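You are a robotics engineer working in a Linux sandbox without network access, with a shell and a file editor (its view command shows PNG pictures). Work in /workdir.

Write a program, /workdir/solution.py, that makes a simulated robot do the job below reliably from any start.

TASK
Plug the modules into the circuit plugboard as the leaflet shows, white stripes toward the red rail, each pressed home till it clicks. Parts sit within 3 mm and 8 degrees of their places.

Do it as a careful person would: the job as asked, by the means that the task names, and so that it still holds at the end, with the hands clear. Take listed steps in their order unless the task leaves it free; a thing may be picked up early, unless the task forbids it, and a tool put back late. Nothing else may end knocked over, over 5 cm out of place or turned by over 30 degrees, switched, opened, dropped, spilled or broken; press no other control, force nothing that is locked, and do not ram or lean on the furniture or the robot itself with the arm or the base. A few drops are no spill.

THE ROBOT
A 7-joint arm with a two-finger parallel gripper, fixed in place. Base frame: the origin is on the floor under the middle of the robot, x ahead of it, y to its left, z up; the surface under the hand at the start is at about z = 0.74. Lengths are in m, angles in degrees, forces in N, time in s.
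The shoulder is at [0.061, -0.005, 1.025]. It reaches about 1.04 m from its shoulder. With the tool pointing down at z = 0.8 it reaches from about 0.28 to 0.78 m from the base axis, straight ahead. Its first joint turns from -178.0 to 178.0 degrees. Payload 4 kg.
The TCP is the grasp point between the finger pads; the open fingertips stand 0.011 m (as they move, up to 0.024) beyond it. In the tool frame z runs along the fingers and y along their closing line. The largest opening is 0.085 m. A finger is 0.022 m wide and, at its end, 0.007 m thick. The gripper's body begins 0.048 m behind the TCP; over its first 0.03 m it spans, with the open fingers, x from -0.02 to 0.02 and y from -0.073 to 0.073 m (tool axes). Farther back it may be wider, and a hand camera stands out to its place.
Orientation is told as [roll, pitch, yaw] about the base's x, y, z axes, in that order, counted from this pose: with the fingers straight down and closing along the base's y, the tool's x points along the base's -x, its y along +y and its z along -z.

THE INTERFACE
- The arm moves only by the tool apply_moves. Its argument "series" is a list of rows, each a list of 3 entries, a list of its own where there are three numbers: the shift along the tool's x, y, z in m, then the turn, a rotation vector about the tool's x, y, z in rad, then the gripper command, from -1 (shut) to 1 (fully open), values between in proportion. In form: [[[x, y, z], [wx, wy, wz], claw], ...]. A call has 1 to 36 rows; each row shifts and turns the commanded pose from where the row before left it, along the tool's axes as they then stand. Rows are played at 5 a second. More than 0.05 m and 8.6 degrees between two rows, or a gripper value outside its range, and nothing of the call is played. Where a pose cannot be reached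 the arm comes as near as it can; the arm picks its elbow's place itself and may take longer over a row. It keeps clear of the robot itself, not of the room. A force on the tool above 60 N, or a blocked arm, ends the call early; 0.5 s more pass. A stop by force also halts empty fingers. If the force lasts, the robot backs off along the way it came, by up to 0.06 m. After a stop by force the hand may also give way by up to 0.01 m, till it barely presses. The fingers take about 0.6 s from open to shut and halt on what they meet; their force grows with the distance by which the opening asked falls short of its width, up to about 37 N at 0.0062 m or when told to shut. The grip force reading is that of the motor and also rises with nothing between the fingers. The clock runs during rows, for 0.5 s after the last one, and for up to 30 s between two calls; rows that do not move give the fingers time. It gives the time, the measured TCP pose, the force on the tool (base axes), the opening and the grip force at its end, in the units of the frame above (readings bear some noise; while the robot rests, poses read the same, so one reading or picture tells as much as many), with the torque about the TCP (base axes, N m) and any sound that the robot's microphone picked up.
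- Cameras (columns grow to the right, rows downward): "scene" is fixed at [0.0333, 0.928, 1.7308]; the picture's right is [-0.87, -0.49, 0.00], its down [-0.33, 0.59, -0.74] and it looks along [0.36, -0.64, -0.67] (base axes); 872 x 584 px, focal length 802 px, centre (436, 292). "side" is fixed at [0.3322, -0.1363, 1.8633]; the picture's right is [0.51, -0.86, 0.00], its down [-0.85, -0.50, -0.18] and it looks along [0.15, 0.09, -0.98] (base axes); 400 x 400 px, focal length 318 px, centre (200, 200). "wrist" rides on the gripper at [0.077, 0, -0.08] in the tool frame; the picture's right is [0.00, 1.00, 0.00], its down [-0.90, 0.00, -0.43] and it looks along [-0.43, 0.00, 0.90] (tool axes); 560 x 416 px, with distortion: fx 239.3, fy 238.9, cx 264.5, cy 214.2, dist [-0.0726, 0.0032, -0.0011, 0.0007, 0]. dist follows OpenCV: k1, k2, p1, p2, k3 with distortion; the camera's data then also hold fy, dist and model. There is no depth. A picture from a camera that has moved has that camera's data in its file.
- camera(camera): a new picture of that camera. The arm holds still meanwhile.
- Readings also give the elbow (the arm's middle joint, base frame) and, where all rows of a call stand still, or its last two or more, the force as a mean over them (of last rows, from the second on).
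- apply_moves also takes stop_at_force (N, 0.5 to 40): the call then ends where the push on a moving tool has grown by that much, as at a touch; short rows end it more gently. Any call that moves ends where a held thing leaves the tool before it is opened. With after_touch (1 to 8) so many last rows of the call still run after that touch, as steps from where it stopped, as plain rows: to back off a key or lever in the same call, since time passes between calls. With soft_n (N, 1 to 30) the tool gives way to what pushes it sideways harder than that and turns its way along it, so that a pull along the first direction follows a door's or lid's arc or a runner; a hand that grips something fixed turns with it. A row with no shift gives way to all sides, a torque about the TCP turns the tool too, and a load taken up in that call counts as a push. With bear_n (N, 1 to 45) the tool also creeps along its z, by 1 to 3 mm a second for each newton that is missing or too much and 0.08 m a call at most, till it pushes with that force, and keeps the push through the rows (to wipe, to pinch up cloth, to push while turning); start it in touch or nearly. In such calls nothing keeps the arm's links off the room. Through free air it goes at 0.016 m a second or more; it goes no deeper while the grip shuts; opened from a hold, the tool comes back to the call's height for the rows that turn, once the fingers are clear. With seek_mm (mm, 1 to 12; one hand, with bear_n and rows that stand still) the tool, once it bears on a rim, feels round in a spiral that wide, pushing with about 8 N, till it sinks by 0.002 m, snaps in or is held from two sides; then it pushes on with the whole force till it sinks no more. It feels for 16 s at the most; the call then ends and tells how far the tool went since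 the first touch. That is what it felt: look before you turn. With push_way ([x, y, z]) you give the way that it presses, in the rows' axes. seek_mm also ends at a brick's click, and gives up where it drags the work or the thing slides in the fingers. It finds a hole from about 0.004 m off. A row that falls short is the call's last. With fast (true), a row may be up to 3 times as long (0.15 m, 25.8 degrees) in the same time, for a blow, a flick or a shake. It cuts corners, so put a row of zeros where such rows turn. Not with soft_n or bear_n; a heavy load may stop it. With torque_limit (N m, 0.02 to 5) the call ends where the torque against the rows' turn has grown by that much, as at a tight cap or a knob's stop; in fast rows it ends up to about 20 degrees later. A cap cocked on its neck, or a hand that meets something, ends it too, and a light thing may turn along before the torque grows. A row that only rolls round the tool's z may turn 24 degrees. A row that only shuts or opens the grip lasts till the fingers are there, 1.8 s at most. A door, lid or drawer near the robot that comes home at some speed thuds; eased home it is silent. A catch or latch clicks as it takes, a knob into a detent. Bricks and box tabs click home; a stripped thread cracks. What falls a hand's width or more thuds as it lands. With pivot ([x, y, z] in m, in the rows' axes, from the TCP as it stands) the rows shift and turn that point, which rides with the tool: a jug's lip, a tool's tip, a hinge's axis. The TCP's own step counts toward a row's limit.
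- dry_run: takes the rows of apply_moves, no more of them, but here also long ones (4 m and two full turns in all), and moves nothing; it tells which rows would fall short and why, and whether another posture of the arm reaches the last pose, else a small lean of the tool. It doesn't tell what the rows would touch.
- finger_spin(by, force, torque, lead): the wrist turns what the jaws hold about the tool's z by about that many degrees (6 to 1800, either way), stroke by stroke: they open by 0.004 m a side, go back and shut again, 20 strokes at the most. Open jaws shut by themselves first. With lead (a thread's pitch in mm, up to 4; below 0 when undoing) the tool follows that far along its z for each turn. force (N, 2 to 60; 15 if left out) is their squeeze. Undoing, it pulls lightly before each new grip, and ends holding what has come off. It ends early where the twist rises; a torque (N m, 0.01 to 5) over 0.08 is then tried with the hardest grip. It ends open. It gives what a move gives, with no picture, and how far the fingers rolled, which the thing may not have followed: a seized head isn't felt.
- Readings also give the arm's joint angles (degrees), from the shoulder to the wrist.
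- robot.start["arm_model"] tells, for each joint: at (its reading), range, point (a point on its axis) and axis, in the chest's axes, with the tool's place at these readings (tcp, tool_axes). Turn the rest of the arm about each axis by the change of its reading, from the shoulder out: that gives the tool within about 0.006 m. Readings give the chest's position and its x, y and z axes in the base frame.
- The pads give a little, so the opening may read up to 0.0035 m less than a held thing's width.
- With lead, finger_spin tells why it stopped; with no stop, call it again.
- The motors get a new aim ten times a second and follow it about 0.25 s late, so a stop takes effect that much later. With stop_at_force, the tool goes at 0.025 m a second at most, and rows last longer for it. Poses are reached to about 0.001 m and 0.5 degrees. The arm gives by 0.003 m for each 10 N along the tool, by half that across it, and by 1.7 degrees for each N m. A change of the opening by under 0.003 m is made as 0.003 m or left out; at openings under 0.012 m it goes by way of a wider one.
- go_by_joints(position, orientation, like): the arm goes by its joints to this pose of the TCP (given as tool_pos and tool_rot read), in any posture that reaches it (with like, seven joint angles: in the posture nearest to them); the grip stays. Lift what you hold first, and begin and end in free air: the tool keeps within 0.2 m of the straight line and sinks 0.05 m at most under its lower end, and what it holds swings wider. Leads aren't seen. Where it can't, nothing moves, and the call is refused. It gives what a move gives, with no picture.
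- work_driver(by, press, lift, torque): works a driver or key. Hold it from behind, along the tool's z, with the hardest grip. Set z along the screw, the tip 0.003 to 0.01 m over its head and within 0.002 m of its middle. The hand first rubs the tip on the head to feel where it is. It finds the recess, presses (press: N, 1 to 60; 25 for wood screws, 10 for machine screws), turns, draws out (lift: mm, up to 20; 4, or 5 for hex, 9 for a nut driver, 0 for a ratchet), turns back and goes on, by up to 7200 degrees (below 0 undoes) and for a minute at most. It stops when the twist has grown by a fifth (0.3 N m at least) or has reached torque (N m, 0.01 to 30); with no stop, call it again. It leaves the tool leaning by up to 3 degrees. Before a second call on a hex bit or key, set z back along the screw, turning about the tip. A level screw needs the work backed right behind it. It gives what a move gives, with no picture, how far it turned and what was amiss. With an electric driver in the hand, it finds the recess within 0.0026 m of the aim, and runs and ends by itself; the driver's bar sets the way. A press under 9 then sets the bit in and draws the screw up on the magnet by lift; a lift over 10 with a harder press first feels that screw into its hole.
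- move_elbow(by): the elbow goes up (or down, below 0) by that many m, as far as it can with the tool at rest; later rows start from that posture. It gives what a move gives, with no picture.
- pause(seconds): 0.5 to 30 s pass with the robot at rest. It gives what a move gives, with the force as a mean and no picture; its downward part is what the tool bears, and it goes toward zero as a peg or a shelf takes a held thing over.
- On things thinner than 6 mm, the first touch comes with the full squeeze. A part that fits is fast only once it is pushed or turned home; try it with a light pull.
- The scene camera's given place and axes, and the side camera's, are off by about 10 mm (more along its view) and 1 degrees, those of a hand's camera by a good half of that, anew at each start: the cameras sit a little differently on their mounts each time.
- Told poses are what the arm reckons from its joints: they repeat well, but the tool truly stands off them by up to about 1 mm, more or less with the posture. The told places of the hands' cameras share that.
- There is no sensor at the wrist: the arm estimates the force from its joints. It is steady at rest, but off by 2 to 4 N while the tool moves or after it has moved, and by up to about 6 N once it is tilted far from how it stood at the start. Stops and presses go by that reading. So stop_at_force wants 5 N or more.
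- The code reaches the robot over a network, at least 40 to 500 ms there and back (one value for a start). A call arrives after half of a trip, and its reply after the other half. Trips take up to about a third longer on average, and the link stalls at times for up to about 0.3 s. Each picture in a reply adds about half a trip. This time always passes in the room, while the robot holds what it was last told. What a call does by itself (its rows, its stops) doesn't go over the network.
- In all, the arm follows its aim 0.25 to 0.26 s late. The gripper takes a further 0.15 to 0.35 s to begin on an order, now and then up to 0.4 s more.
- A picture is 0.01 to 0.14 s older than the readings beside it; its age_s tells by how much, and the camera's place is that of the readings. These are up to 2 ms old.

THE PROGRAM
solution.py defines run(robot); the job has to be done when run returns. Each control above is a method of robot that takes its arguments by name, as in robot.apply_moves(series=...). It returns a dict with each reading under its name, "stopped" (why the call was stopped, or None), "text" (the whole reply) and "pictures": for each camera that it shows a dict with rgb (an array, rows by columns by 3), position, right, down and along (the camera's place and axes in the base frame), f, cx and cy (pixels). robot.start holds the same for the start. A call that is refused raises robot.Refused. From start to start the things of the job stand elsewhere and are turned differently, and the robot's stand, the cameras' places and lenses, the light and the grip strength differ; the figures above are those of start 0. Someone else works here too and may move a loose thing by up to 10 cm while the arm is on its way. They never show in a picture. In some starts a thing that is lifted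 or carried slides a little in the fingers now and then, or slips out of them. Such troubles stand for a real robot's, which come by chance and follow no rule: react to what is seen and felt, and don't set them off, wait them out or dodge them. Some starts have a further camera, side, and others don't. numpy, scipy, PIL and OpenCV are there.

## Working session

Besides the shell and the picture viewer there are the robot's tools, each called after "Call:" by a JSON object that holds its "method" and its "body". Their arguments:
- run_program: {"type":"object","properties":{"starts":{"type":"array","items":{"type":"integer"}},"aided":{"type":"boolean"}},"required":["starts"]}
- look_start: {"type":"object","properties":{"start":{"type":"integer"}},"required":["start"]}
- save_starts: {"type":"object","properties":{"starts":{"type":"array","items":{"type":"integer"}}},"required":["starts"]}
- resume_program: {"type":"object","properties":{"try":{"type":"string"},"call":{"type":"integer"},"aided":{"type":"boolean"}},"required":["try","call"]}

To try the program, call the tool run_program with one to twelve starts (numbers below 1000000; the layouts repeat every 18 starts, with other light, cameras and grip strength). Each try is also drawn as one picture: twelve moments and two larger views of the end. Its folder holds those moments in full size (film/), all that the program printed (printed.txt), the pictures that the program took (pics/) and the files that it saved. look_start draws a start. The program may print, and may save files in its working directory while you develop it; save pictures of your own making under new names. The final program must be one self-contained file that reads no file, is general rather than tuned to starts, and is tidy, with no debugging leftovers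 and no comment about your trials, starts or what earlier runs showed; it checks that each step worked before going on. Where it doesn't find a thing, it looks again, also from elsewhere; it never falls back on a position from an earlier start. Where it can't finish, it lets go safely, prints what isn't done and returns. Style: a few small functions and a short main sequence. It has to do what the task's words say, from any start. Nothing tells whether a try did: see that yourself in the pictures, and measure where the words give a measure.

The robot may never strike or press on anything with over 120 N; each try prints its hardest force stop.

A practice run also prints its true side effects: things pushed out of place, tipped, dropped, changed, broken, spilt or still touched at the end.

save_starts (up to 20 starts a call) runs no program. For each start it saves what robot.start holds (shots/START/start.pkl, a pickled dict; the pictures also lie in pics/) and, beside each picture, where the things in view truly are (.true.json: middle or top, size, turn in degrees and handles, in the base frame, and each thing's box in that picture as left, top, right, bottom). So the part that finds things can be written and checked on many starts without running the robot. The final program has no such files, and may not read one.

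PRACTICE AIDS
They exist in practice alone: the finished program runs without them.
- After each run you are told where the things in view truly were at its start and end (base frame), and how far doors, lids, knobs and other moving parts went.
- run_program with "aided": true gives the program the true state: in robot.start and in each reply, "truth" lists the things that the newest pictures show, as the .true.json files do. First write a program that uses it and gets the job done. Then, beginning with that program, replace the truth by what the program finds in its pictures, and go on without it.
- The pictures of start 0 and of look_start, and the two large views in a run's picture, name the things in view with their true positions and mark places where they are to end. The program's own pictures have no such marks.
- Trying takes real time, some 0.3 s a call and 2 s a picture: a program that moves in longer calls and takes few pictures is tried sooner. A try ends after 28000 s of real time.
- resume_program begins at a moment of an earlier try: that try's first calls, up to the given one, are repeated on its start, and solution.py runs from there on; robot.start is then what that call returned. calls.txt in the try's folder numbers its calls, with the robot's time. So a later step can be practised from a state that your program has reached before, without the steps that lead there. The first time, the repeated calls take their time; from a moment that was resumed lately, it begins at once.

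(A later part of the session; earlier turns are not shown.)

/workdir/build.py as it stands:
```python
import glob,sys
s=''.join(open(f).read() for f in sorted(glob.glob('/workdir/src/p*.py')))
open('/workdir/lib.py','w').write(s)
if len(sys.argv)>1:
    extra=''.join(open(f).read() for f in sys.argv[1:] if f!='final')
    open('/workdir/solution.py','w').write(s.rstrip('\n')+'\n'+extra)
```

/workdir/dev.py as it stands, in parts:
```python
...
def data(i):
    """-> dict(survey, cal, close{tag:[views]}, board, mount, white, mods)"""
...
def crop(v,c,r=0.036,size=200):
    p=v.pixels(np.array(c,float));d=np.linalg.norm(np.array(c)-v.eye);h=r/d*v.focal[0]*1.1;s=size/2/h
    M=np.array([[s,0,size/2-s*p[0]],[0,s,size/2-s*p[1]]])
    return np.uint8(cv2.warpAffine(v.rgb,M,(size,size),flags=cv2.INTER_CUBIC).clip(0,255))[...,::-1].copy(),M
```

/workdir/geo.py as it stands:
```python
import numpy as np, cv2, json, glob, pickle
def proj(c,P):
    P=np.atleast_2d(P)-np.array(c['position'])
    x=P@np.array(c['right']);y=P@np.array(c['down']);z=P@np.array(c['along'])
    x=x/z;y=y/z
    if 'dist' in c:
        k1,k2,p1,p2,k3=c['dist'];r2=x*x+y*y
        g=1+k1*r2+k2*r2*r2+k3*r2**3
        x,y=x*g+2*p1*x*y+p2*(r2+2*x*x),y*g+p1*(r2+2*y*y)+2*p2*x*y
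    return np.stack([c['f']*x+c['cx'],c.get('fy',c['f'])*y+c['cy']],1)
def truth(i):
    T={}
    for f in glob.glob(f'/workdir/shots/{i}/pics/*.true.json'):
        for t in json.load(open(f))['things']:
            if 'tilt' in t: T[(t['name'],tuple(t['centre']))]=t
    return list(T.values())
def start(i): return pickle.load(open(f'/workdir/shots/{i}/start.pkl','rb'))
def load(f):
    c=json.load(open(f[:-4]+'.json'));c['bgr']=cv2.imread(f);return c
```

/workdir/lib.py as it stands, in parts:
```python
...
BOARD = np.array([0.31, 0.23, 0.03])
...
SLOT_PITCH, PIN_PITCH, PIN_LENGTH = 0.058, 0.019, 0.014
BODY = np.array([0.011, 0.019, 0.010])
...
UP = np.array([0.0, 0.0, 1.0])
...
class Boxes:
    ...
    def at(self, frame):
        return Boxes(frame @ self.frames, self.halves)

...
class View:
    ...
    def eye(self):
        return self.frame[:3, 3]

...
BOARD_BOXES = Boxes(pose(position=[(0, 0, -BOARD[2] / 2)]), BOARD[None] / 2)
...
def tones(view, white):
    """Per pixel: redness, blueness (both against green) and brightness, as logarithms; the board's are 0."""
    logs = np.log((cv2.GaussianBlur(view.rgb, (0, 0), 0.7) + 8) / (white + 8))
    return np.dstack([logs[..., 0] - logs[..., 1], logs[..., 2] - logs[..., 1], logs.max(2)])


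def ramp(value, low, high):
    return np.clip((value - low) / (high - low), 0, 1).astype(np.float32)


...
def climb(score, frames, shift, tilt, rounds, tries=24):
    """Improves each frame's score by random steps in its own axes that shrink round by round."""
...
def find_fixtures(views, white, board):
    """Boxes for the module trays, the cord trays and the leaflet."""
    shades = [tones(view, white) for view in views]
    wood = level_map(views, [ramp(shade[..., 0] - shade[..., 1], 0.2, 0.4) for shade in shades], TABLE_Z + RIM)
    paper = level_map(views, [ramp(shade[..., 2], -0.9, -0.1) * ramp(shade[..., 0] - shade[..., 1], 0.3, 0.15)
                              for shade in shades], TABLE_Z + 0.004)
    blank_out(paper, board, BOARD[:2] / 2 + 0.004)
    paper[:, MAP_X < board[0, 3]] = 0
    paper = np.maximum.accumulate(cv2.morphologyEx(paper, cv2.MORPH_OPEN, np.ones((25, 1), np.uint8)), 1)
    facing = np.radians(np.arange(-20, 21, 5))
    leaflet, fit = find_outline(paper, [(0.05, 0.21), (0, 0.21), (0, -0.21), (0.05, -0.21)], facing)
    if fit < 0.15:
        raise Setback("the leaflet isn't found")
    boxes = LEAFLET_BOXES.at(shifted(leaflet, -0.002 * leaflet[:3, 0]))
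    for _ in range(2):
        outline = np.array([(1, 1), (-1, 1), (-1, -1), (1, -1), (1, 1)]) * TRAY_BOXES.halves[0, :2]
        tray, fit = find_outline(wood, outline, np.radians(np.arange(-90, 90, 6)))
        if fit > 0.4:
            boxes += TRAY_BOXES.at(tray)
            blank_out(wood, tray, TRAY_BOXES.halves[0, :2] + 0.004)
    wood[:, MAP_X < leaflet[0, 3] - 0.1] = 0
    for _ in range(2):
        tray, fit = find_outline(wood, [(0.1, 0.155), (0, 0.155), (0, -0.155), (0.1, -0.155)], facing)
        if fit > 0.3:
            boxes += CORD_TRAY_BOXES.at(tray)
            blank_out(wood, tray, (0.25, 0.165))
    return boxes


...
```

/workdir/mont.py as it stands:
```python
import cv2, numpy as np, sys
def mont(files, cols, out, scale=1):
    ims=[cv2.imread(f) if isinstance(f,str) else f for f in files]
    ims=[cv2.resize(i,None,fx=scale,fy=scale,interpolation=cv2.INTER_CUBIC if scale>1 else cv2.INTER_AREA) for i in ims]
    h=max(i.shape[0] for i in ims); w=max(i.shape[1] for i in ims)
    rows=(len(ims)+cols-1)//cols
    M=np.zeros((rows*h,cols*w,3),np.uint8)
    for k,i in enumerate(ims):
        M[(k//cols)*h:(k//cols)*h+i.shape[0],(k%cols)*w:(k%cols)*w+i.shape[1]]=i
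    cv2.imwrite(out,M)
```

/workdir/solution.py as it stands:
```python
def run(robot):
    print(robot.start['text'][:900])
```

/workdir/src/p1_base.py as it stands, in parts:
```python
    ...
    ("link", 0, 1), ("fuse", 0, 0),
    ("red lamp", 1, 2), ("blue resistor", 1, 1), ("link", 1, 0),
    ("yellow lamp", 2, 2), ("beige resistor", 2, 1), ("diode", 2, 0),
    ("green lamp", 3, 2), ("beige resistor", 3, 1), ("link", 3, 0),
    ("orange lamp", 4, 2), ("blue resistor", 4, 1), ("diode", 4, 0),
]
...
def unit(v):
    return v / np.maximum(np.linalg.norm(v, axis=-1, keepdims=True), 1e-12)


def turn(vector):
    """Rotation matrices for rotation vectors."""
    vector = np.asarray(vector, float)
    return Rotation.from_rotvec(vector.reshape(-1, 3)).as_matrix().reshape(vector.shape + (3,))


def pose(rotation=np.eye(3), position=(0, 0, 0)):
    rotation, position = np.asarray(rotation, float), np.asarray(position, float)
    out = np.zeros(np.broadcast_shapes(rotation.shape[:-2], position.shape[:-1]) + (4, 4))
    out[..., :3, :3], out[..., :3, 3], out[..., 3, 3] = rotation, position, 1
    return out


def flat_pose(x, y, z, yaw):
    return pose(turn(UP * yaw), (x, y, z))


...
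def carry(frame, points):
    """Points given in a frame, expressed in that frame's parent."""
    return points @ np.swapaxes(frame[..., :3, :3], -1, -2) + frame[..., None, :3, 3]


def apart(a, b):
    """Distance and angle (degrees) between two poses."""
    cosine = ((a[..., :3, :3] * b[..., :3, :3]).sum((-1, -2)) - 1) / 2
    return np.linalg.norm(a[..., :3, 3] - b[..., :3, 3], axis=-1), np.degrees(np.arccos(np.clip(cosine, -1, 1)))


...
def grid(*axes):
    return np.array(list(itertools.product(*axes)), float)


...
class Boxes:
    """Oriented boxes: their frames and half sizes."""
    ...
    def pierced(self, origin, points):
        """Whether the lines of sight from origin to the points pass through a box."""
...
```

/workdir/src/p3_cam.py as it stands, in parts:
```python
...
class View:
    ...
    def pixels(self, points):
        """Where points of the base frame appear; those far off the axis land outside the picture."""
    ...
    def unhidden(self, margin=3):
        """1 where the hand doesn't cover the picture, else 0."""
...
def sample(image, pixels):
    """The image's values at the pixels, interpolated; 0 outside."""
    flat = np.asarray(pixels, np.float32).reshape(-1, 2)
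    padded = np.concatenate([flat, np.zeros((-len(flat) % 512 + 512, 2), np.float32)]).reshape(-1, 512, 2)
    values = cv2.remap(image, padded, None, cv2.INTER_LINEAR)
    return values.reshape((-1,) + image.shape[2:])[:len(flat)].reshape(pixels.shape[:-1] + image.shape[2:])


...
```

View /workdir/v/a.png

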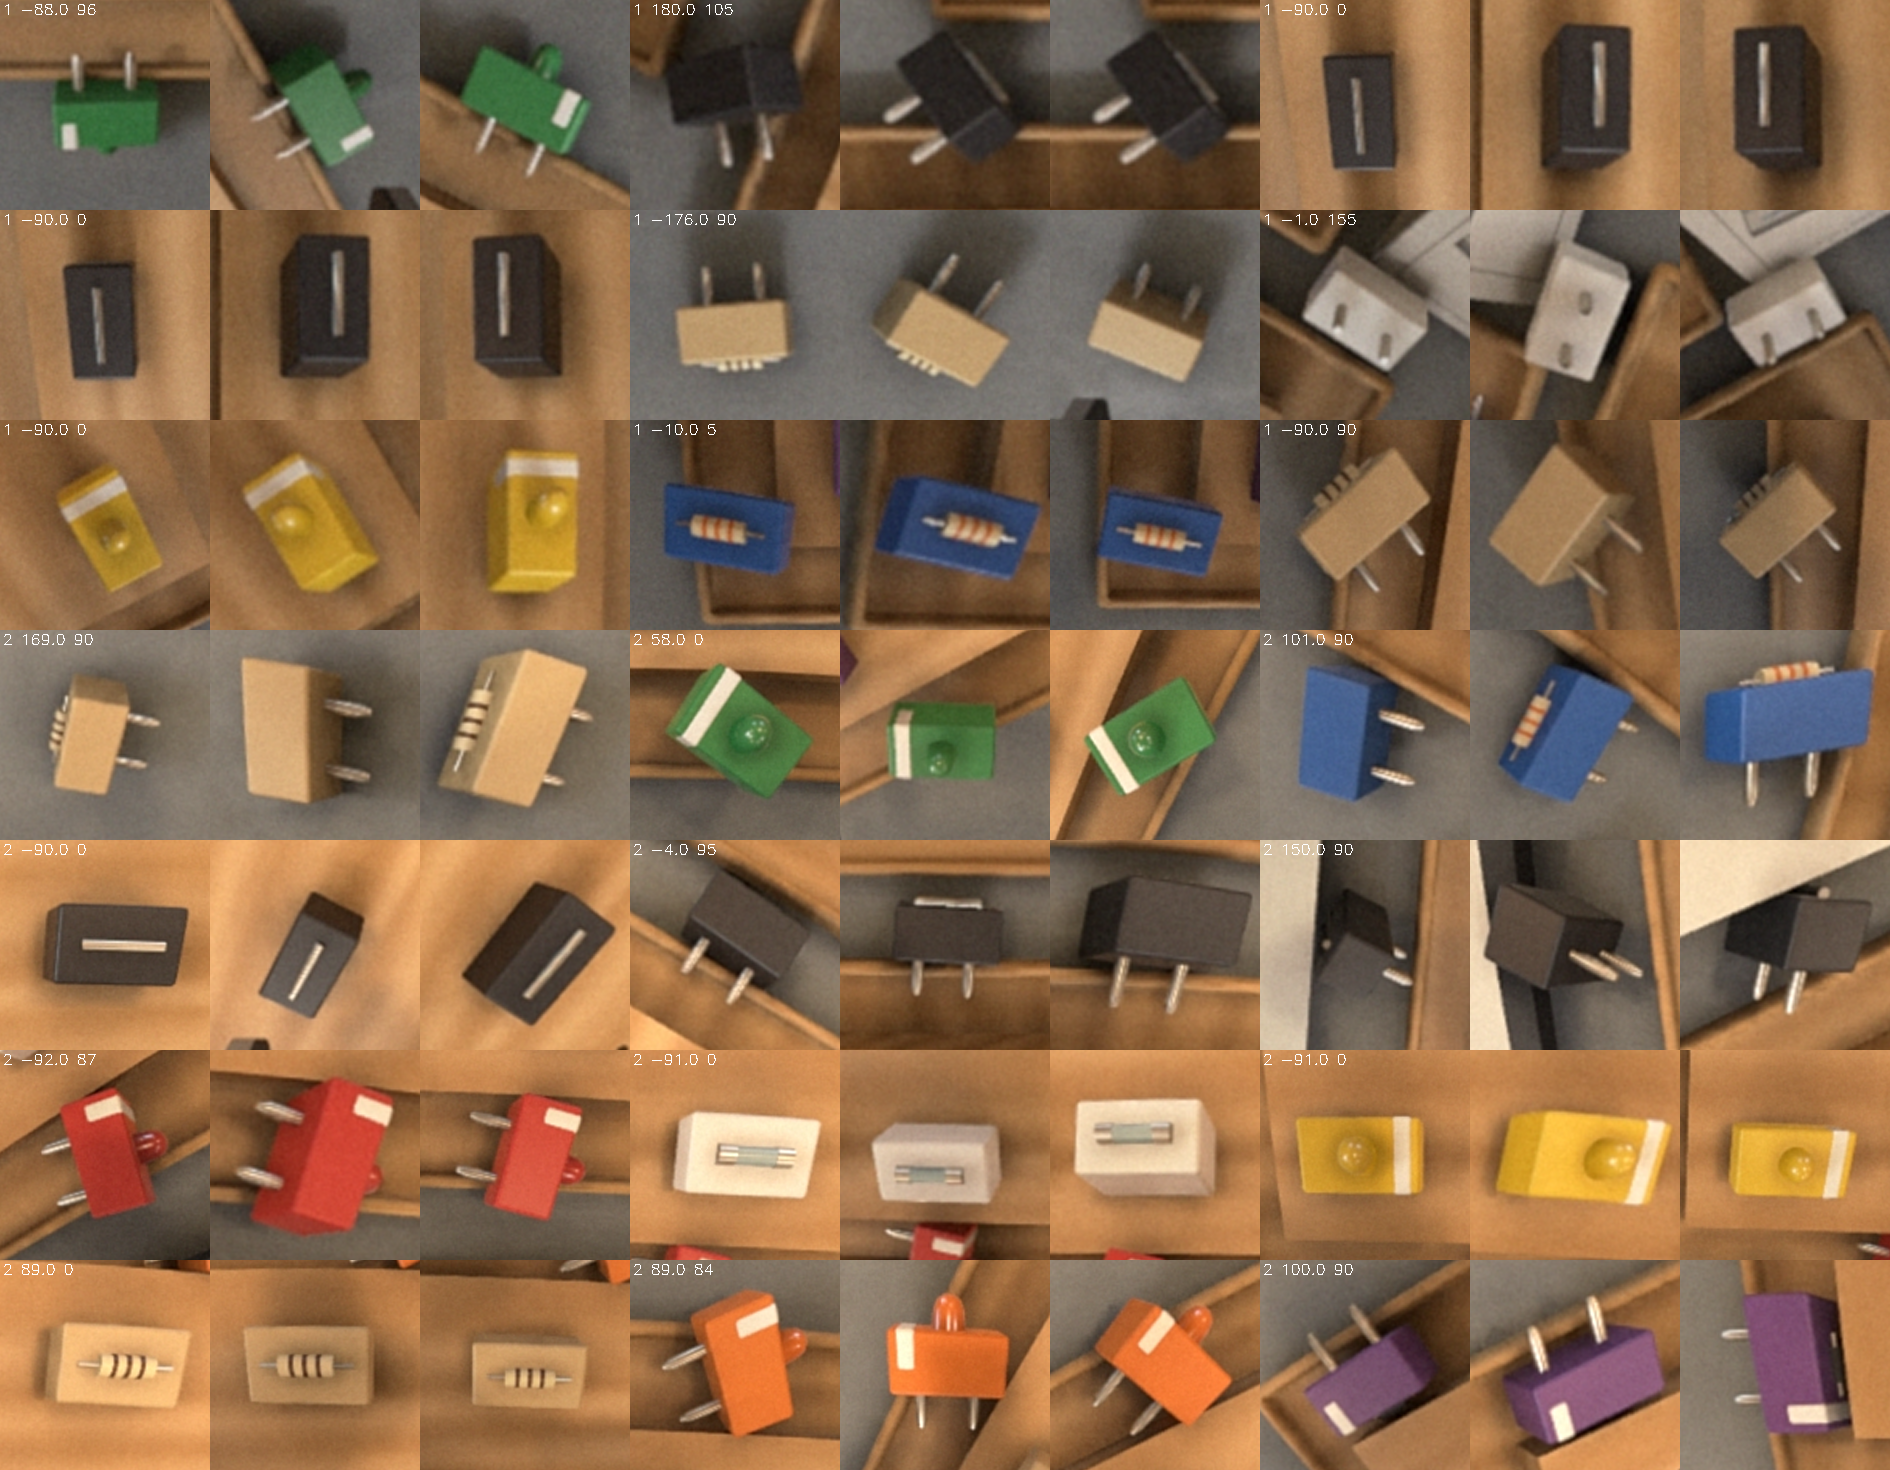

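```bash
cd /workdir && cat >> dev.py <<'E'
def kind_of(t): return t['name'].replace(' module','')
def body_centre(t):
    """rough body centre for upright ones"""
    c=np.array(t['centre'],float)
    if t['tilt']<8: c[2]+=-t['size'][2]/2+0.024
    return c
E
cat > t8.py <<'E'
from dev import *
import matplotlib; matplotlib.use('Agg')
import matplotlib.pyplot as plt
R={}
for i in range(18):
    D=data(i);w=D['white']
    for v in D['survey']+sum(D['close'].values(),[]):
        s=tones(v,w);u=v.unhidden()
        for t in v.truth:
            if t['name'].endswith('module'):
                c=body_centre(t)
                if np.linalg.norm(c-v.eye)>.36: continue
                if t['tilt']<8: P=carry(flat_pose(*c,np.radians(t['yaw'])),grid((-.008,.008),(-.009,0,.009),[.01]))
                else: P=c+grid(*[(-.003,0,.003)]*3)
                p=v.pixels(P)
                if sample(u,p).min()>.99: R.setdefault(kind_of(t),[]).append([*np.median(sample(s,p),0),i])
            elif t['name'].endswith('module tray'):
                P=np.array(t['centre'])+grid((-.14,0.09),(-.11,-.03,.03,.11),[0.005]);p=v.pixels(P)
                for q in sample(s,p)[sample(u,p)>.99]: R.setdefault('wood',[]).append([*q,i])
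        P=grid((.3,.4),D['board'][1,3]+np.array([-.3,-.1,.1,.3]),[.74]);p=v.pixels(P)
        for q in sample(s,p)[sample(u,p)>.99]: R.setdefault('table',[]).append([*q,i])
pickle.dump(R,open('cache/col.pkl','wb'))
col={'link':'k','fuse':'c','red lamp':'r','blue resistor':'b','yellow lamp':'y','beige resistor':'m','diode':'purple','green lamp':'g','orange lamp':'orange','wood':'brown','table':'grey'}
f,a=plt.subplots(1,2,figsize=(18,9))
for k in ['wood','table']+[k for k in col if k not in('wood','table')]:
    A=np.array(R[k]);a[0].plot(A[:,0],A[:,1],'.',c=col[k],ms=3);a[1].plot(A[:,0]-A[:,1],A[:,2],'.',c=col[k],ms=3)
    print(k,len(A),np.median(A[:,:3],0).round(2),(np.percentile(A[:,:3],90,axis=0)-np.percentile(A[:,:3],10,axis=0)).round(2))
plt.tight_layout();plt.savefig('v/a.png',dpi=90)
E
python3 t8.py
```

```text
Traceback (most recent call last):
  File "/workdir/t8.py", line 2, in <module>
    import matplotlib; matplotlib.use('Agg')
    ^^^^^^^^^^^^^^^^^
ModuleNotFoundError: No module named 'matplotlib'
```

View /workdir/v/a.png

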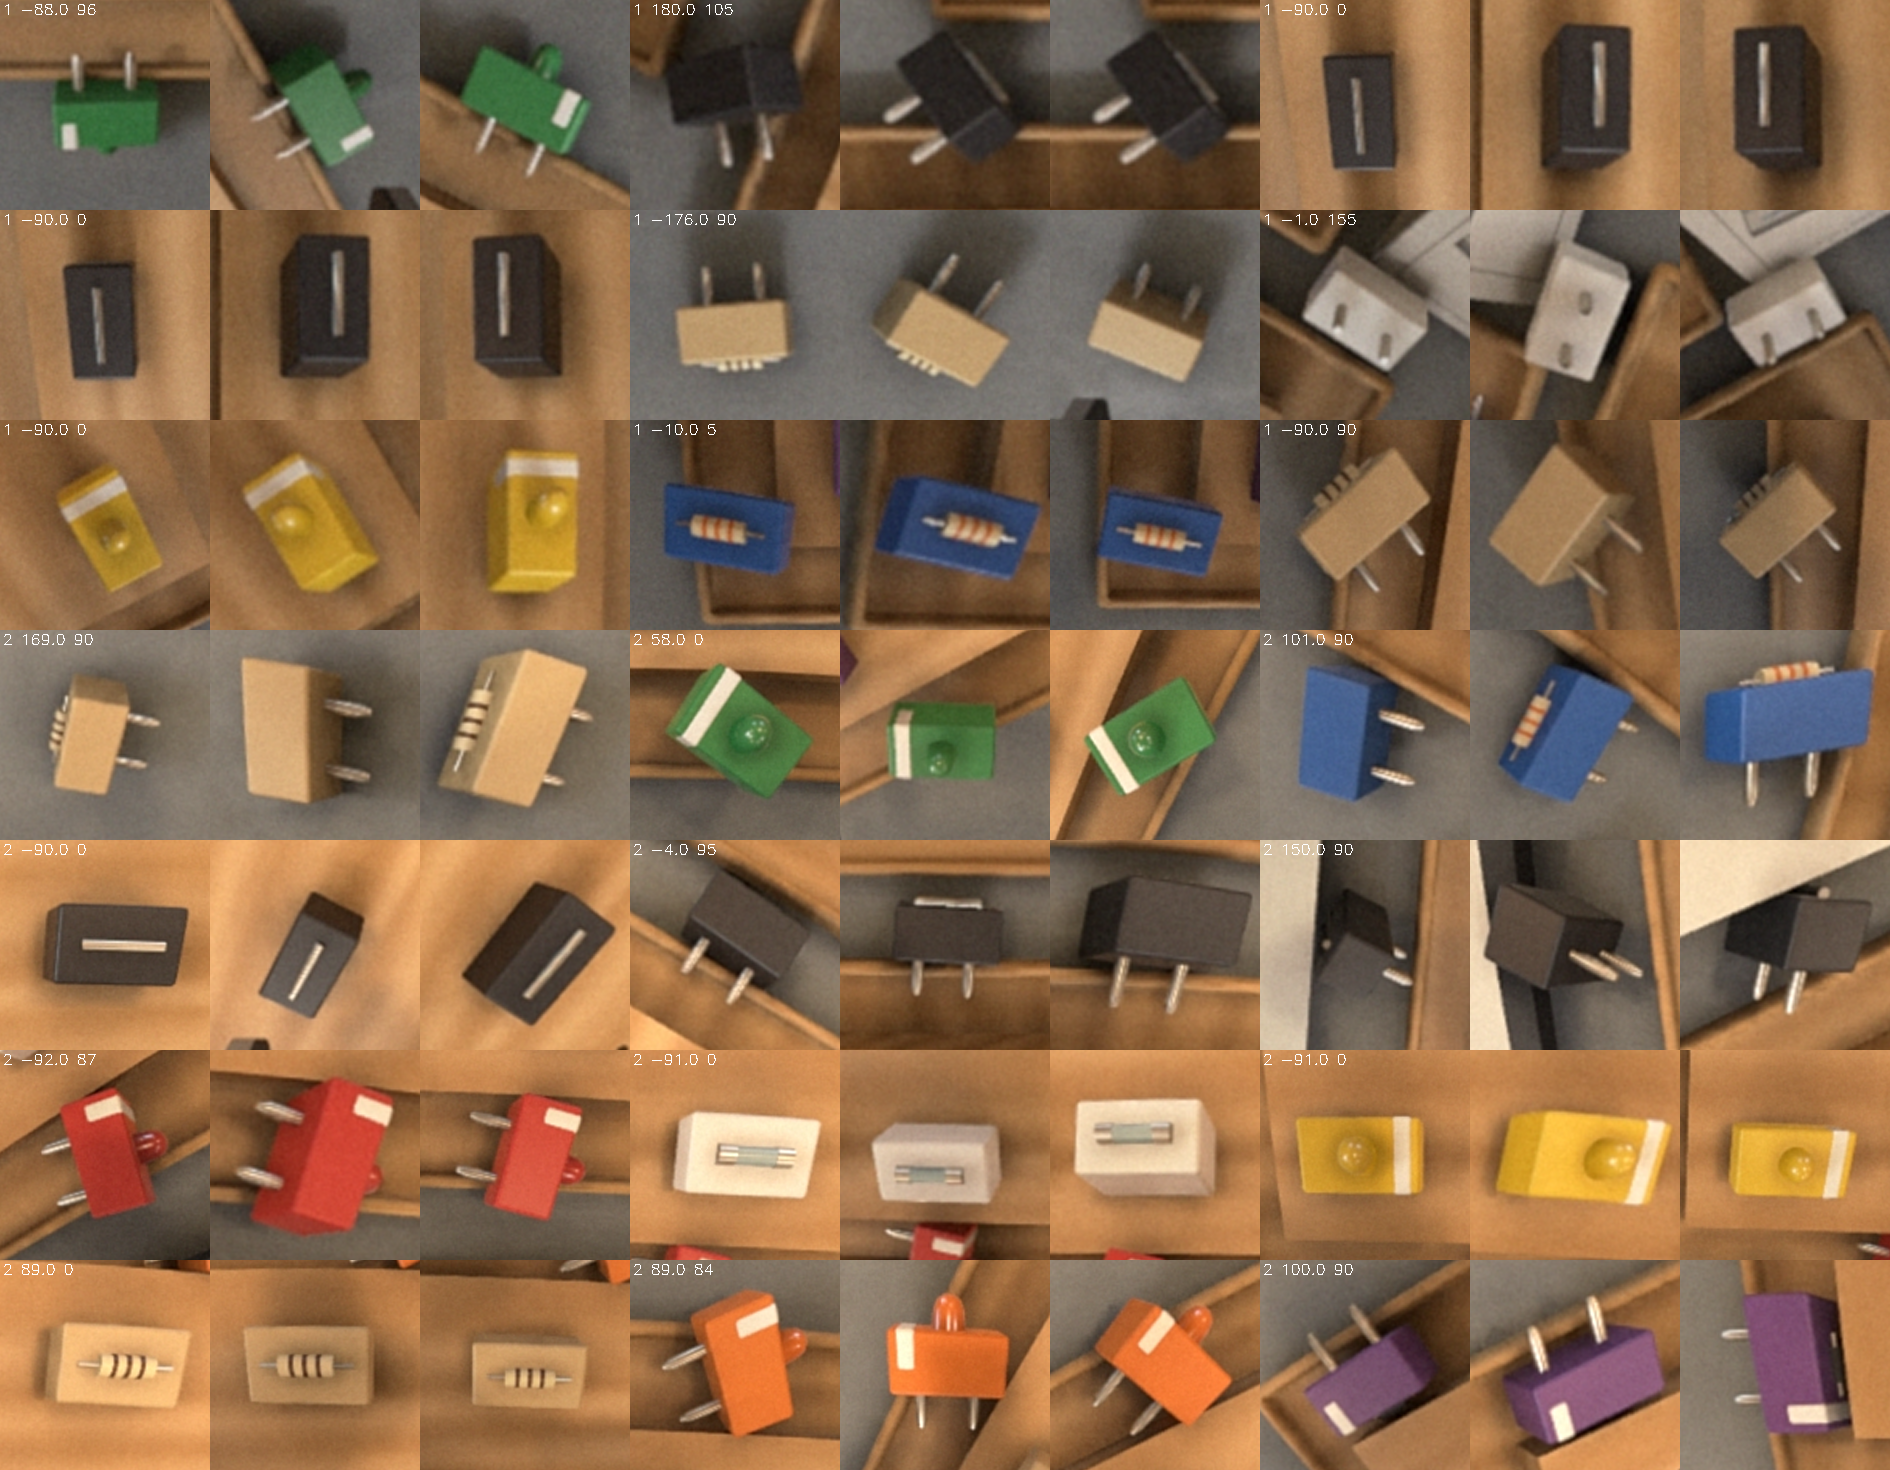

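```bash
cd /workdir && sed -i '/matplotlib/d;/^col=/,$d' t8.py && cat >> t8.py <<'E'
col={'wood':(40,80,130),'table':(160,160,160),'link':(0,0,0),'fuse':(200,200,0),'red lamp':(0,0,255),'blue resistor':(255,0,0),'yellow lamp':(0,200,200),'beige resistor':(255,0,255),'diode':(140,0,120),'green lamp':(0,160,0),'orange lamp':(0,140,255)}
im=np.full((700,1400,3),255,np.uint8)
for x in np.arange(-1.5,1.6,.5):
    cv2.line(im,(int(350+x*220),0),(int(350+x*220),700),(220,220,220));cv2.line(im,(0,int(350-x*220)),(1400,int(350-x*220)),(220,220,220));cv2.line(im,(int(1050+x*220),0),(int(1050+x*220),700),(220,220,220))
for k in col:
    A=np.array(R[k])
    for r,b,l,_ in A: cv2.circle(im,(int(350+r*220),int(350-b*220)),1,col[k],-1);cv2.circle(im,(int(1050+(r-b)*220),int(240-l*220)),1,col[k],-1)
    print(k,len(A),np.median(A[:,:3],0).round(2),(np.percentile(A[:,:3],90,axis=0)-np.percentile(A[:,:3],10,axis=0)).round(2))
cv2.imwrite('v/a.png',im)
E
python3 t8.py
```

```text
wood 2930 [ 0.25 -0.32 -0.29] [0.08 0.11 0.59]
table 1397 [-0.03  0.05 -0.37] [0.05 0.06 0.26]
link 578 [ 0.05  0.02 -1.06] [0.09 0.1  0.48]
fuse 182 [ 0.01 -0.    0.03] [0.04 0.05 0.18]
red lamp 162 [ 0.87 -0.08 -0.16] [0.26 0.09 0.26]
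blue resistor 351 [-0.29  0.45 -0.25] [0.22 0.16 0.29]
yellow lamp 192 [ 0.17 -0.84  0.01] [0.05 0.4  0.18]
beige resistor 335 [ 0.15 -0.24 -0.09] [0.07 0.1  0.59]
diode 323 [ 0.3   0.42 -0.4 ] [0.16 0.17 0.38]
green lamp 177 [-0.51 -0.41 -0.44] [0.21 0.13 0.28]
orange lamp 190 [ 0.56 -0.56 -0.02] [0.11 0.26 0.22]
```

View /workdir/v/a.png

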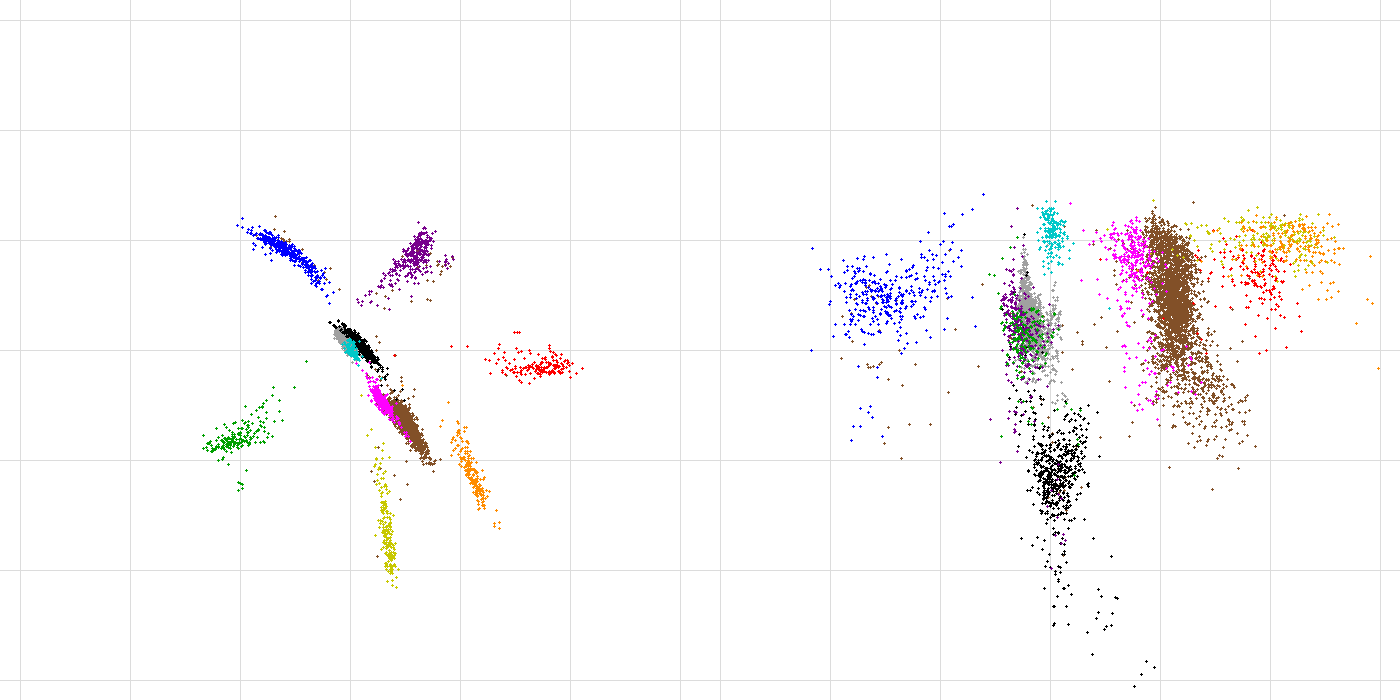

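```bash
cd /workdir && cat > t9.py <<'E'
from dev import *
# redness, blueness, brightness; spreads along the hue, across it, in brightness
COLOURS = {
    "link": (0.05, 0.01, -1.15, 0.12, 0.035, 0.22), "fuse": (0.01, 0.0, 0.0, 0.05, 0.025, 0.16),
    "beige resistor": (0.14, -0.23, -0.08, 0.045, 0.02, 0.3), "blue resistor": (-0.29, 0.45, -0.3, 0.15, 0.1, 0.5),
    "diode": (0.3, 0.42, -0.45, 0.14, 0.08, 0.5), "red lamp": (0.85, -0.08, -0.2, 0.2, 0.08, 0.5),
    "yellow lamp": (0.17, -0.82, -0.1, 0.2, 0.05, 0.4), "green lamp": (-0.5, -0.41, -0.45, 0.18, 0.09, 0.5),
    "orange lamp": (0.56, -0.56, -0.1, 0.13, 0.05, 0.4)}
def likeness(shade, kind):
    colour=np.float32(COLOURS[kind])
    hue = unit(colour[:2]) if np.hypot(*colour[:2])>0.1 else (0.7,-0.7)
    off=(shade-colour[:3])@np.float32([[hue[0],-hue[1],0],[hue[1],hue[0],0],[0,0,1]])/colour[3:]
    return 1/(1+((off**2).sum(-1)/4)**2)
C=0.003
def charts(views,white,X,Y):
    shades=[tones(v,white) for v in views];out=[]
    un=[v.unhidden() for v in views]
    for h in (0.752,0.762,0.774):
        cells=np.stack([*np.meshgrid(X,Y),np.full((len(Y),len(X)),h)],-1)
        tot=0;W=1e-3
        for v,s,u in zip(views,shades,un):
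            p=v.pixels(cells);w=np.float32((sample(u,p)>.99)*ramp(unit(v.eye-cells)[...,2],0.65,0.9))
            f=sample(s,p)
            L=np.zeros(w.shape+(9,),np.float32);m=w>0
            L[m]=np.stack([likeness(f[m],k) for k in COLOURS],-1)
            tot=tot+L*w[...,None];W=W+w
        out.append(tot/W[...,None])
    return np.array(out)
if __name__=='__main__':
  for i in range(18):
    D=data(i);X=np.arange(.28,.95,C);Y=D['board'][1,3]+np.arange(-.6,.6,C)
    t=time.time();ch=charts(D['survey'],D['white'],X,Y);pickle.dump((X,Y,ch),open(f'cache/ch{i}.pkl','wb'))
  print(time.time()-t)
E
python3 t9.py; cat > t10.py <<'E'
from t9 import *
for i in range(18):
    D=data(i);X,Y,ch=pickle.load(open(f'cache/ch{i}.pkl','rb'));s=f'{i:2d} '
    for j,k in enumerate(COLOURS):
        c=ch[...,j]
        r=np.array([cv2.GaussianBlur(a,(0,0),.006/C)-1.0*cv2.GaussianBlur(a,(0,0),.02/C) for a in c]).max(0)
        G=np.stack(np.meshgrid(X,Y),-1)
        loc=(G-D['board'][:2,3])@D['board'][:2,:2]
        r[(abs(loc)<BOARD[:2]/2).all(-1)]=0
        r[G[...,0]>D['board'][0,3]+.25]=0
        pk=np.argwhere((r==ndimage.maximum_filter(r,15))&(r>.03));P=G[tuple(pk.T)];V=r[tuple(pk.T)]
        T=np.array([t['centre'][:2] for t in D['mods'].values() if kind_of(t)==k])
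        d=np.linalg.norm(P[:,None]-T,axis=-1)
        tv=[V[d[:,n]<.022].max(initial=0) for n in range(len(T))];fv=V[d.min(1)>.03]
        s+=f" {k[:3]} {min(tv):.2f}/{fv.max(initial=0):.2f}"+(f"*{(fv>min(tv)).sum()}" if fv.max(initial=0)>min(tv) else '  ')
    print(s)
E
python3 t10.py
```

```text
0.6792991161346436
 0  lin 0.41/0.40   fus 0.54/0.46   bei 0.52/0.27   blu 0.46/0.41   dio 0.58/0.11   red 0.61/0.07   yel 0.57/0.46   gre 0.63/0.05   ora 0.59/0.09  
 1  lin 0.42/0.31   fus 0.51/0.32   bei 0.27/0.25   blu 0.45/0.41   dio 0.59/0.09   red 0.61/0.06   yel 0.55/0.36   gre 0.55/0.07   ora 0.36/0.08  
 2  lin 0.38/0.38   fus 0.56/0.44   bei 0.50/0.25   blu 0.48/0.47   dio 0.59/0.18   red 0.57/0.11   yel 0.57/0.52   gre 0.62/0.10   ora 0.55/0.07  
 3  lin 0.48/0.31   fus 0.52/0.41   bei 0.55/0.28   blu 0.49/0.46   dio 0.56/0.17   red 0.63/0.10   yel 0.51/0.48   gre 0.60/0.11   ora 0.45/0.06  
 4  lin 0.40/0.36   fus 0.55/0.42   bei 0.41/0.34   blu 0.49/0.42   dio 0.60/0.13   red 0.63/0.07   yel 0.59/0.48   gre 0.62/0.08   ora 0.51/0.14  
 5  lin 0.43/0.36   fus 0.57/0.39   bei 0.58/0.29   blu 0.51/0.41   dio 0.60/0.10   red 0.63/0.17   yel 0.59/0.32   gre 0.59/0.05   ora 0.60/0.10  
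 6  lin 0.30/0.34*2 fus 0.53/0.33   bei 0.37/0.31   blu 0.52/0.41   dio 0.52/0.11   red 0.61/0.07   yel 0.54/0.42   gre 0.60/0.07   ora 0.43/0.08  
 7  lin 0.46/0.34   fus 0.54/0.44   bei 0.40/0.27   blu 0.52/0.44   dio 0.58/0.12   red 0.59/0.13   yel 0.52/0.16   gre 0.56/0.07   ora 0.43/0.09  
 8  lin 0.46/0.35   fus 0.52/0.41   bei 0.47/0.35   blu 0.44/0.45*1 dio 0.49/0.13   red 0.62/0.11   yel 0.53/0.47   gre 0.51/0.28   ora 0.35/0.11  
 9  lin 0.29/0.39*5 fus 0.53/0.41   bei 0.40/0.27   blu 0.51/0.42   dio 0.60/0.09   red 0.61/0.07   yel 0.54/0.38   gre 0.64/0.08   ora 0.51/0.10  
10  lin 0.50/0.34   fus 0.52/0.41   bei 0.57/0.26   blu 0.53/0.44   dio 0.57/0.05   red 0.57/0.07   yel 0.54/0.08   gre 0.60/0.10   ora 0.49/0.06  
11  lin 0.47/0.38   fus 0.51/0.42   bei 0.50/0.26   blu 0.49/0.42   dio 0.59/0.10   red 0.59/0.07   yel 0.55/0.30   gre 0.59/0.07   ora 0.46/0.07  
12  lin 0.47/0.47   fus 0.53/0.46   bei 0.56/0.23   blu 0.48/0.44   dio 0.58/0.05   red 0.60/0.06   yel 0.52/0.23   gre 0.59/0.08   ora 0.51/0.07  
13  lin 0.45/0.35   fus 0.49/0.45   bei 0.47/0.43   blu 0.46/0.44   dio 0.55/0.11   red 0.62/0.16   yel 0.58/0.49   gre 0.60/0.07   ora 0.36/0.14  
14  lin 0.38/0.31   fus 0.53/0.46   bei 0.45/0.18   blu 0.51/0.44   dio 0.58/0.06   red 0.61/0.13   yel 0.54/0.14   gre 0.57/0.07   ora 0.41/0.07  
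15  lin 0.46/0.47*1 fus 0.52/0.41   bei 0.51/0.25   blu 0.49/0.44   dio 0.56/0.13   red 0.61/0.27   yel 0.54/0.44   gre 0.61/0.30   ora 0.52/0.16  
16  lin 0.45/0.30   fus 0.52/0.39   bei 0.45/0.23   blu 0.49/0.42   dio 0.56/0.08   red 0.61/0.04   yel 0.52/0.32   gre 0.63/0.06   ora 0.44/0.08  
17  lin 0.42/0.42*1 fus 0.59/0.41   bei 0.49/0.38   blu 0.48/0.44   dio 0.57/0.16   red 0.61/0.14   yel 0.52/0.47   gre 0.61/0.35   ora 0.46/0.13  
```

```bash
cd /workdir && cat > src/p5_fit.py <<'E'


# ---------------------------------------------------------------- measuring a module

# A body's redness, blueness and brightness, and their spreads along the hue, across it and in brightness.
COLOURS = {
    "link": (0.05, 0.01, -1.15, 0.12, 0.035, 0.22), "fuse": (0.01, 0.0, 0.0, 0.05, 0.025, 0.16),
    "beige resistor": (0.14, -0.23, -0.08, 0.045, 0.02, 0.3), "blue resistor": (-0.29, 0.45, -0.3, 0.15, 0.1, 0.5),
    "diode": (0.3, 0.42, -0.45, 0.14, 0.08, 0.5), "red lamp": (0.85, -0.08, -0.2, 0.2, 0.08, 0.5),
    "yellow lamp": (0.17, -0.82, -0.1, 0.2, 0.05, 0.4), "green lamp": (-0.5, -0.41, -0.45, 0.18, 0.09, 0.5),
    "orange lamp": (0.56, -0.56, -0.1, 0.13, 0.05, 0.4),
}
STRIPE_COLOUR = (0.02, -0.02, 0.0, 0.12, 0.08, 0.3)
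PATCH_CELL, PATCH_SIZE = 0.0005, 192
ALIKE_TURNS = pose(turn(np.outer(np.arange(4) * np.pi / 2, (0, 1, 0)))[:, None] @ turn([0 * UP, np.pi * UP])).reshape(8, 4, 4)


def striped(kind):
    return kind == "diode" or kind.endswith("lamp")


def likeness(shade, colour):
    """From 0 to 1: how well each pixel's tones match a colour."""
    colour = np.float32(colour)
    x, y = unit(colour[:2]) if np.hypot(*colour[:2]) > 0.1 else (0.7, -0.7)
    off = (shade - colour[:3]) @ np.float32([[x, -y, 0], [y, x, 0], [0, 0, 1]]) / colour[3:]
    return 1 / (1 + ((off ** 2).sum(-1) / 4) ** 2)


@dataclass
class Sketch:
    """What a module shows, as samples: of lines (point, step, sideways offset) and of faces (point, area vector)."""
    lines: np.ndarray
    faces: np.ndarray
    white: np.ndarray


@functools.cache
def sketch(kind=None):
    """The sketch of a kind of module, or of the bare body."""
    def line(a, b, offsets=(0,), spacing=0.005):
        count = max(1, round(np.linalg.norm(np.subtract(b, a)) / spacing))
        step = np.subtract(b, a) / count
        return [[*(a + step * (k + 0.5)), *step, offset] for k in range(count) for offset in offsets]

    corners = grid(*[(-1, 1)] * 3) * BODY
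    lines = [row for a, b in itertools.combinations(corners, 2) if (a != b).sum() == 1 for row in line(a, b)]
    counts, faces = np.array([3, 6, 3]), []
    for axis, side in itertools.product(range(3), (-1, 1)):
        ticks = [[side] if k == axis else (np.arange(n) + 0.5) * 2 / n - 1 for k, n in enumerate(counts)]
        area = np.prod(np.delete(2 * BODY / counts, axis))
        faces += [[*point, *(np.eye(3)[axis] * side * area)] for point in grid(*ticks) * BODY]
    faces = np.array(faces)
    white = np.zeros(len(faces), bool)
    if kind:
        for y in (-PIN_PITCH / 2, PIN_PITCH / 2):
            lines += line((0, y, -0.011), (0, y, -0.022), (-0.0018, 0.0018), 0.003)
        if kind.endswith("lamp"):
            lines += line((0, -0.002, 0.011), (0, -0.002, 0.017), (-0.0045, 0.0045), 0.003)
        else:
            radius = 0.0014 if kind == "link" else 0.0026
            lines += line((0, -0.007, 0.012), (0, 0.007, 0.012), (-radius, radius), 0.003)
        if striped(kind):
            white = (faces[:, 1] > 0.013) & (faces[:, 2] > -0.002) & (faces[:, 4] == 0)
            faces[white, 1] = 0.015
    return Sketch(np.float32(lines), np.float32(faces), white)


class Patch:
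    """The part of a view around a point, redrawn as if the camera had aimed at it, with what a fit reads."""

    def __init__(self, view, target, kind, white, obstacles):
        self.eye, self.distance = view.eye, np.linalg.norm(target - view.eye)
        along = unit(target - view.eye)
        right = unit(np.cross(view.frame[:3, 1], along))
        self.axes = np.column_stack([right, np.cross(along, right), along])
        ticks = (np.arange(PATCH_SIZE) - PATCH_SIZE / 2) * PATCH_CELL
        plane = target + ticks[None, :, None] * self.axes[:, 0] + ticks[:, None, None] * self.axes[:, 1]
        shade = sample(tones(view, white), view.pixels(plane))
        fronts = plane[::4, ::4] + (view.eye - plane[::4, ::4]) * 0.012 / self.distance
        free = np.float32(~obstacles.pierced(view.eye, fronts.reshape(-1, 3))).reshape(fronts.shape[:2])
        self.seen = (sample(view.unhidden(), view.pixels(plane)) > 0.99) * cv2.resize(free, shade.shape[:2])
        dx, dy = [cv2.Sobel(shade * np.float32([2, 2, 1]), -1, *order, scale=1 / 8) for order in ((1, 0), (0, 1))]
        energy = cv2.GaussianBlur((dx * dx + dy * dy).sum(2), (0, 0), 3) + 0.012 ** 2
        grain = np.dstack([(dy * dy - dx * dx).sum(2), -2 * (dx * dy).sum(2)]) / energy[..., None]
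        body, stripe = likeness(shade, COLOURS[kind]), likeness(shade, STRIPE_COLOUR)
        self.maps = np.dstack([grain / 2, body - 0.35, stripe - body]) * self.seen[..., None]
        self.maps = np.float32(self.maps)

    @functools.cache
    def blurred(self, blur):
        maps = cv2.GaussianBlur(self.maps, (0, 0), blur / PATCH_CELL)
        return maps * np.float32([max(1, blur / 0.0007)] * 2 + [1, 1])

    def project(self, frames, points):
        local = (points @ np.float32(np.swapaxes(frames[:, :3, :3], 1, 2) @ self.axes)
                 + np.float32((frames[:, None, :3, 3] - self.eye) @ self.axes))
        return (local[..., 0] + 1j * local[..., 1]) * (np.float32(self.distance / PATCH_CELL) / local[..., 2])

    def read(self, places, blur):
        return sample(self.blurred(blur), np.stack([places.real, places.imag], -1) + PATCH_SIZE / 2)

    def score(self, frames, drawing, blur):
        """How well the picture shows the sketch at each pose: about the mm of line that are confirmed."""
        lines, faces = drawing.lines, drawing.faces
        eyes = np.float32(np.einsum("nij,ni->nj", frames[:, :3, :3], self.eye - frames[:, :3, 3]))[:, None]
        way = 1 / (eyes - lines[:, :3])
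        middle, reach = -lines[:, :3] * way, np.float32(BODY - 1e-4) * abs(way)
        enter, leave = middle - reach, middle + reach
        enter = np.maximum(np.maximum(enter[..., 0], enter[..., 1]), enter[..., 2])
        leave = np.minimum(np.minimum(leave[..., 0], leave[..., 1]), leave[..., 2])
        places = self.project(frames, lines[:, :3])
        steps = self.project(frames, lines[:, :3] + lines[:, 3:6]) - places
        length = abs(steps) + 1e-6
        heading = steps / length
        values = self.read(places + 1j * heading * lines[:, 6] / PATCH_CELL, blur)
        heading *= heading
        along = values[..., 0] * heading.real + values[..., 1] * heading.imag
        total = (along * length * ((enter > leave) | (leave < 0))).sum(1) * PATCH_CELL * 1000
        areas = np.maximum(eyes[:, 0] @ faces[:, 3:].T - (faces[:, :3] * faces[:, 3:]).sum(1), 0) / self.distance
        values = self.read(self.project(frames, faces[:, :3]), blur)
        return total + (np.where(drawing.white, values[..., 3], values[..., 2]) * areas).sum(1) * 1.2e5


@functools.cache
def all_attitudes():
    """Rotations that cover the ways a bare body can lie, its alike turns taken as one."""
    count = np.arange(110) + 0.5
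    slope, bearing = np.arccos(count / len(count)), count * np.pi * (3 - 5 ** 0.5)
    angles = [(b, s, spin) for b, s in zip(bearing, slope) for spin in np.radians(range(0, 90, 15))]
    return Rotation.from_euler("ZXZ", angles).as_matrix() @ turn([np.pi / 2, 0, 0])


def fit_module(patches, kind, target):
    """Poses of a module near the target that the patches bear out, the best first, and their scores."""
    def scorer(drawing, blur):
        return lambda frames: sum(patch.score(frames, drawing, blur) for patch in patches)

    def best(frames, scores, count):
        return frames[np.argsort(-scores)[:count]]

    frames = pose(all_attitudes()[::30], target)
    frames = best(*climb(scorer(sketch(), 0.004), frames, 0.008, 0.3, 6), 1)
    frames = pose(all_attitudes(), frames[0, :3, 3])
    frames = best(frames, scorer(sketch(), 0.002)(frames), 40)
    frames = best(*climb(scorer(sketch(), 0.0015), frames, 0.002, 0.15, 7), 8)
    frames = best(*climb(scorer(sketch(), 0.0007), frames, 0.001, 0.07, 8), 3)
    frames = (frames[:, None] @ ALIKE_TURNS).reshape(-1, 4, 4)
    frames, scores = climb(scorer(sketch(kind), 0.0005), frames, 0.0008, 0.05, 10)
    return best(frames, scores, len(frames)), -np.sort(-scores)
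E
python3 build.py; cat >> dev.py <<'E'
def top_of(k): return 0.010 if k.endswith('lamp') else 0.003 if k=='link' else 0.004
def as_truth(F,k):
    c=F[:3,3]+F[:3,2]*(top_of(k)-0.014)/2
    return c,np.degrees(np.arctan2(F[1,0],F[0,0])),np.degrees(np.arccos(np.clip(F[2,2],-1,1)))
def draw(v,F,k,c=None,size=200):
    im,M=crop(v,F[:3,3] if c is None else c,size=size);S=sketch(k)
    e=np.linalg.inv(F)@[*v.eye,1];vis=~Boxes(np.eye(4)[None],BODY[None]-1e-4).pierced(e[:3],S.lines[:,:3].astype(float))
    for l in S.lines[vis]:
        p=v.pixels(carry(F,np.array([l[:3]-l[3:6]*.3,l[:3]+l[3:6]*.3])))@M[:,:2].T+M[:,2]
        cv2.line(im,tuple(np.int32(p[0]*16)),tuple(np.int32(p[1]*16)),(0,255,0) if l[6]==0 else (255,255,0),1,cv2.LINE_AA,4)
    for f in S.faces[S.white]:
        if (e[:3]-f[:3])@f[3:]>0: cv2.circle(im,tuple(np.int32(v.pixels(carry(F,f[None,:3]))[0]@M[:,:2].T+M[:,2])),2,(255,0,255),-1)
    return im
def fixtures(i,D):
    c=f'cache/fix{i}.pkl'
    if not os.path.exists(c):
        B=find_fixtures(D['survey'],D['white'],D['board'])+BOARD_BOXES.at(D['board']);pickle.dump((B.frames,B.halves),open(c,'wb'))
    return Boxes(*pickle.load(open(c,'rb')))
E
cat > t11.py <<'E'
from dev import *
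import sys
from multiprocessing import Pool
cv2.setNumThreads(1)
def job(i):
    D=data(i);ob=fixtures(i,D);out=[];rng=np.random.default_rng(i)
    for tag,vs in D['close'].items():
        t=D['mods'].get(tag)
        if t is None: continue
        if not any(tt['name']==t['name'] and tt['centre']==t['centre'] for tt in vs[-1].truth): continue
        k=kind_of(t);c=np.array(t['centre'])+rng.normal(size=3)*[.004,.004,.006]
        t0=time.time()
        P=[Patch(v,c,k,D['white'],ob) for v in vs]
        F,S=fit_module(P,k,c)
        cc,yaw,tilt=as_truth(F[0],k)
        m=360 if striped(k) else 180
        dy=(yaw-t['yaw']+m/2)%m-m/2
        alt=[s for f,s in zip(F,S) if min(apart(f,F[0])[1],999 if striped(k) else apart(f,F[0]@ALIKE_TURNS[1])[1])>25]
        out.append(dict(i=i,k=k,t=t,F=F[0],S=S[0],alt=alt[0],d=cc-t['centre'],dy=dy,dt=tilt-t['tilt'],time=time.time()-t0,ims=[draw(v,F[0],k) for v in vs],tag=tag))
    return out
if __name__=='__main__':
    with Pool(2) as p: R=sum(p.map(job,[int(a) for a in sys.argv[1:]] or range(18),1),[])
    pickle.dump(R,open('cache/fits.pkl','wb'))
    ims=[];good=[]
    for r in R:
        bad=np.linalg.norm(r['d'])>.003 or abs(r['dt'])>5 or abs(r['dy'])>6
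        if not bad: good.append([*r['d']*1000,r['dy'],r['dt'],r['S'],r['S']-r['alt']])
        if bad or r['S']-r['alt']<8:
            print('BAD' if bad else 'low',r['i'],r['k'],r['t']['yaw'],r['t']['tilt'],(r['d']*1000).round(1),round(r['dy']),round(r['dt']),round(r['S']),round(r['S']-r['alt']))
            if bad: ims+=(r['ims']*3)[:3]
    good=np.array(good);print(len(good),len(R),good.mean(0).round(2),good.std(0).round(2),good[:,5].min(),np.mean([r['time'] for r in R]))
    if ims: mont(ims[:54],9,'v/a.png')
E
OMP_NUM_THREADS=1 python3 t11.py 0 1 2 3
```

```text
BAD 0 link -96.0 90 [-0.6  0.6  0.2] -9 2 511 107
BAD 0 beige resistor 85.0 95 [-0.5 -0.3  0.9] 23 -1 567 71
BAD 0 link 172.0 59 [  5.5   4.6 -20. ] 14 -58 238 6
BAD 0 red lamp 0.0 83 [ 0.1  0.2 -0.5] 32 -1 486 59
BAD 0 beige resistor 112.0 0 [-0.1 -0.3  9.5] 0 179 511 18
BAD 0 orange lamp 48.0 90 [0.1 1.1 0.2] -146 2 492 77
BAD 1 green lamp -88.0 96 [-0.9  0.1  0.2] 15 -1 449 55
BAD 1 link 180.0 105 [ 0.2 -0.1 -2.1] 9 -3 437 83
BAD 1 beige resistor -176.0 90 [-0.4 -0.4  0.7] 41 2 520 97
BAD 1 yellow lamp -90.0 0 [-1.5  0.1 -1.1] 0 9 457 30
BAD 1 beige resistor -90.0 90 [-1.7 -1.   0.3] -34 5 465 82
BAD 2 beige resistor 169.0 90 [-0.8  0.   0. ] 36 2 573 83
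BAD 2 blue resistor 101.0 90 [-0.6 -0.  -0. ] 64 1 608 89
BAD 2 link -90.0 0 [-1.6 -2.3 -0.9] 0 8 517 44
BAD 2 link -4.0 95 [ 6.6  0.4 -1. ] 10 -35 391 10
BAD 2 link 150.0 90 [27.3 -1.2 -8.5] -60 -34 248 26
BAD 2 beige resistor 89.0 0 [ 0.  -0.6  9. ] -1 175 578 30
BAD 2 diode 100.0 90 [-0.4 -0.6  0.5] 165 2 566 65
BAD 3 beige resistor 65.0 90 [-0.5  0.4 -0.3] -64 0 522 53
BAD 3 diode 89.0 90 [-0.2 -0.3 -0.3] 129 1 624 61
21 41 [ -0.35  -0.27  -0.44   0.02   1.63 559.81  47.57] [ 0.45  0.65  0.6   0.77  1.31 44.09 14.81] 485.6300941688647 0.3970960291420541
```

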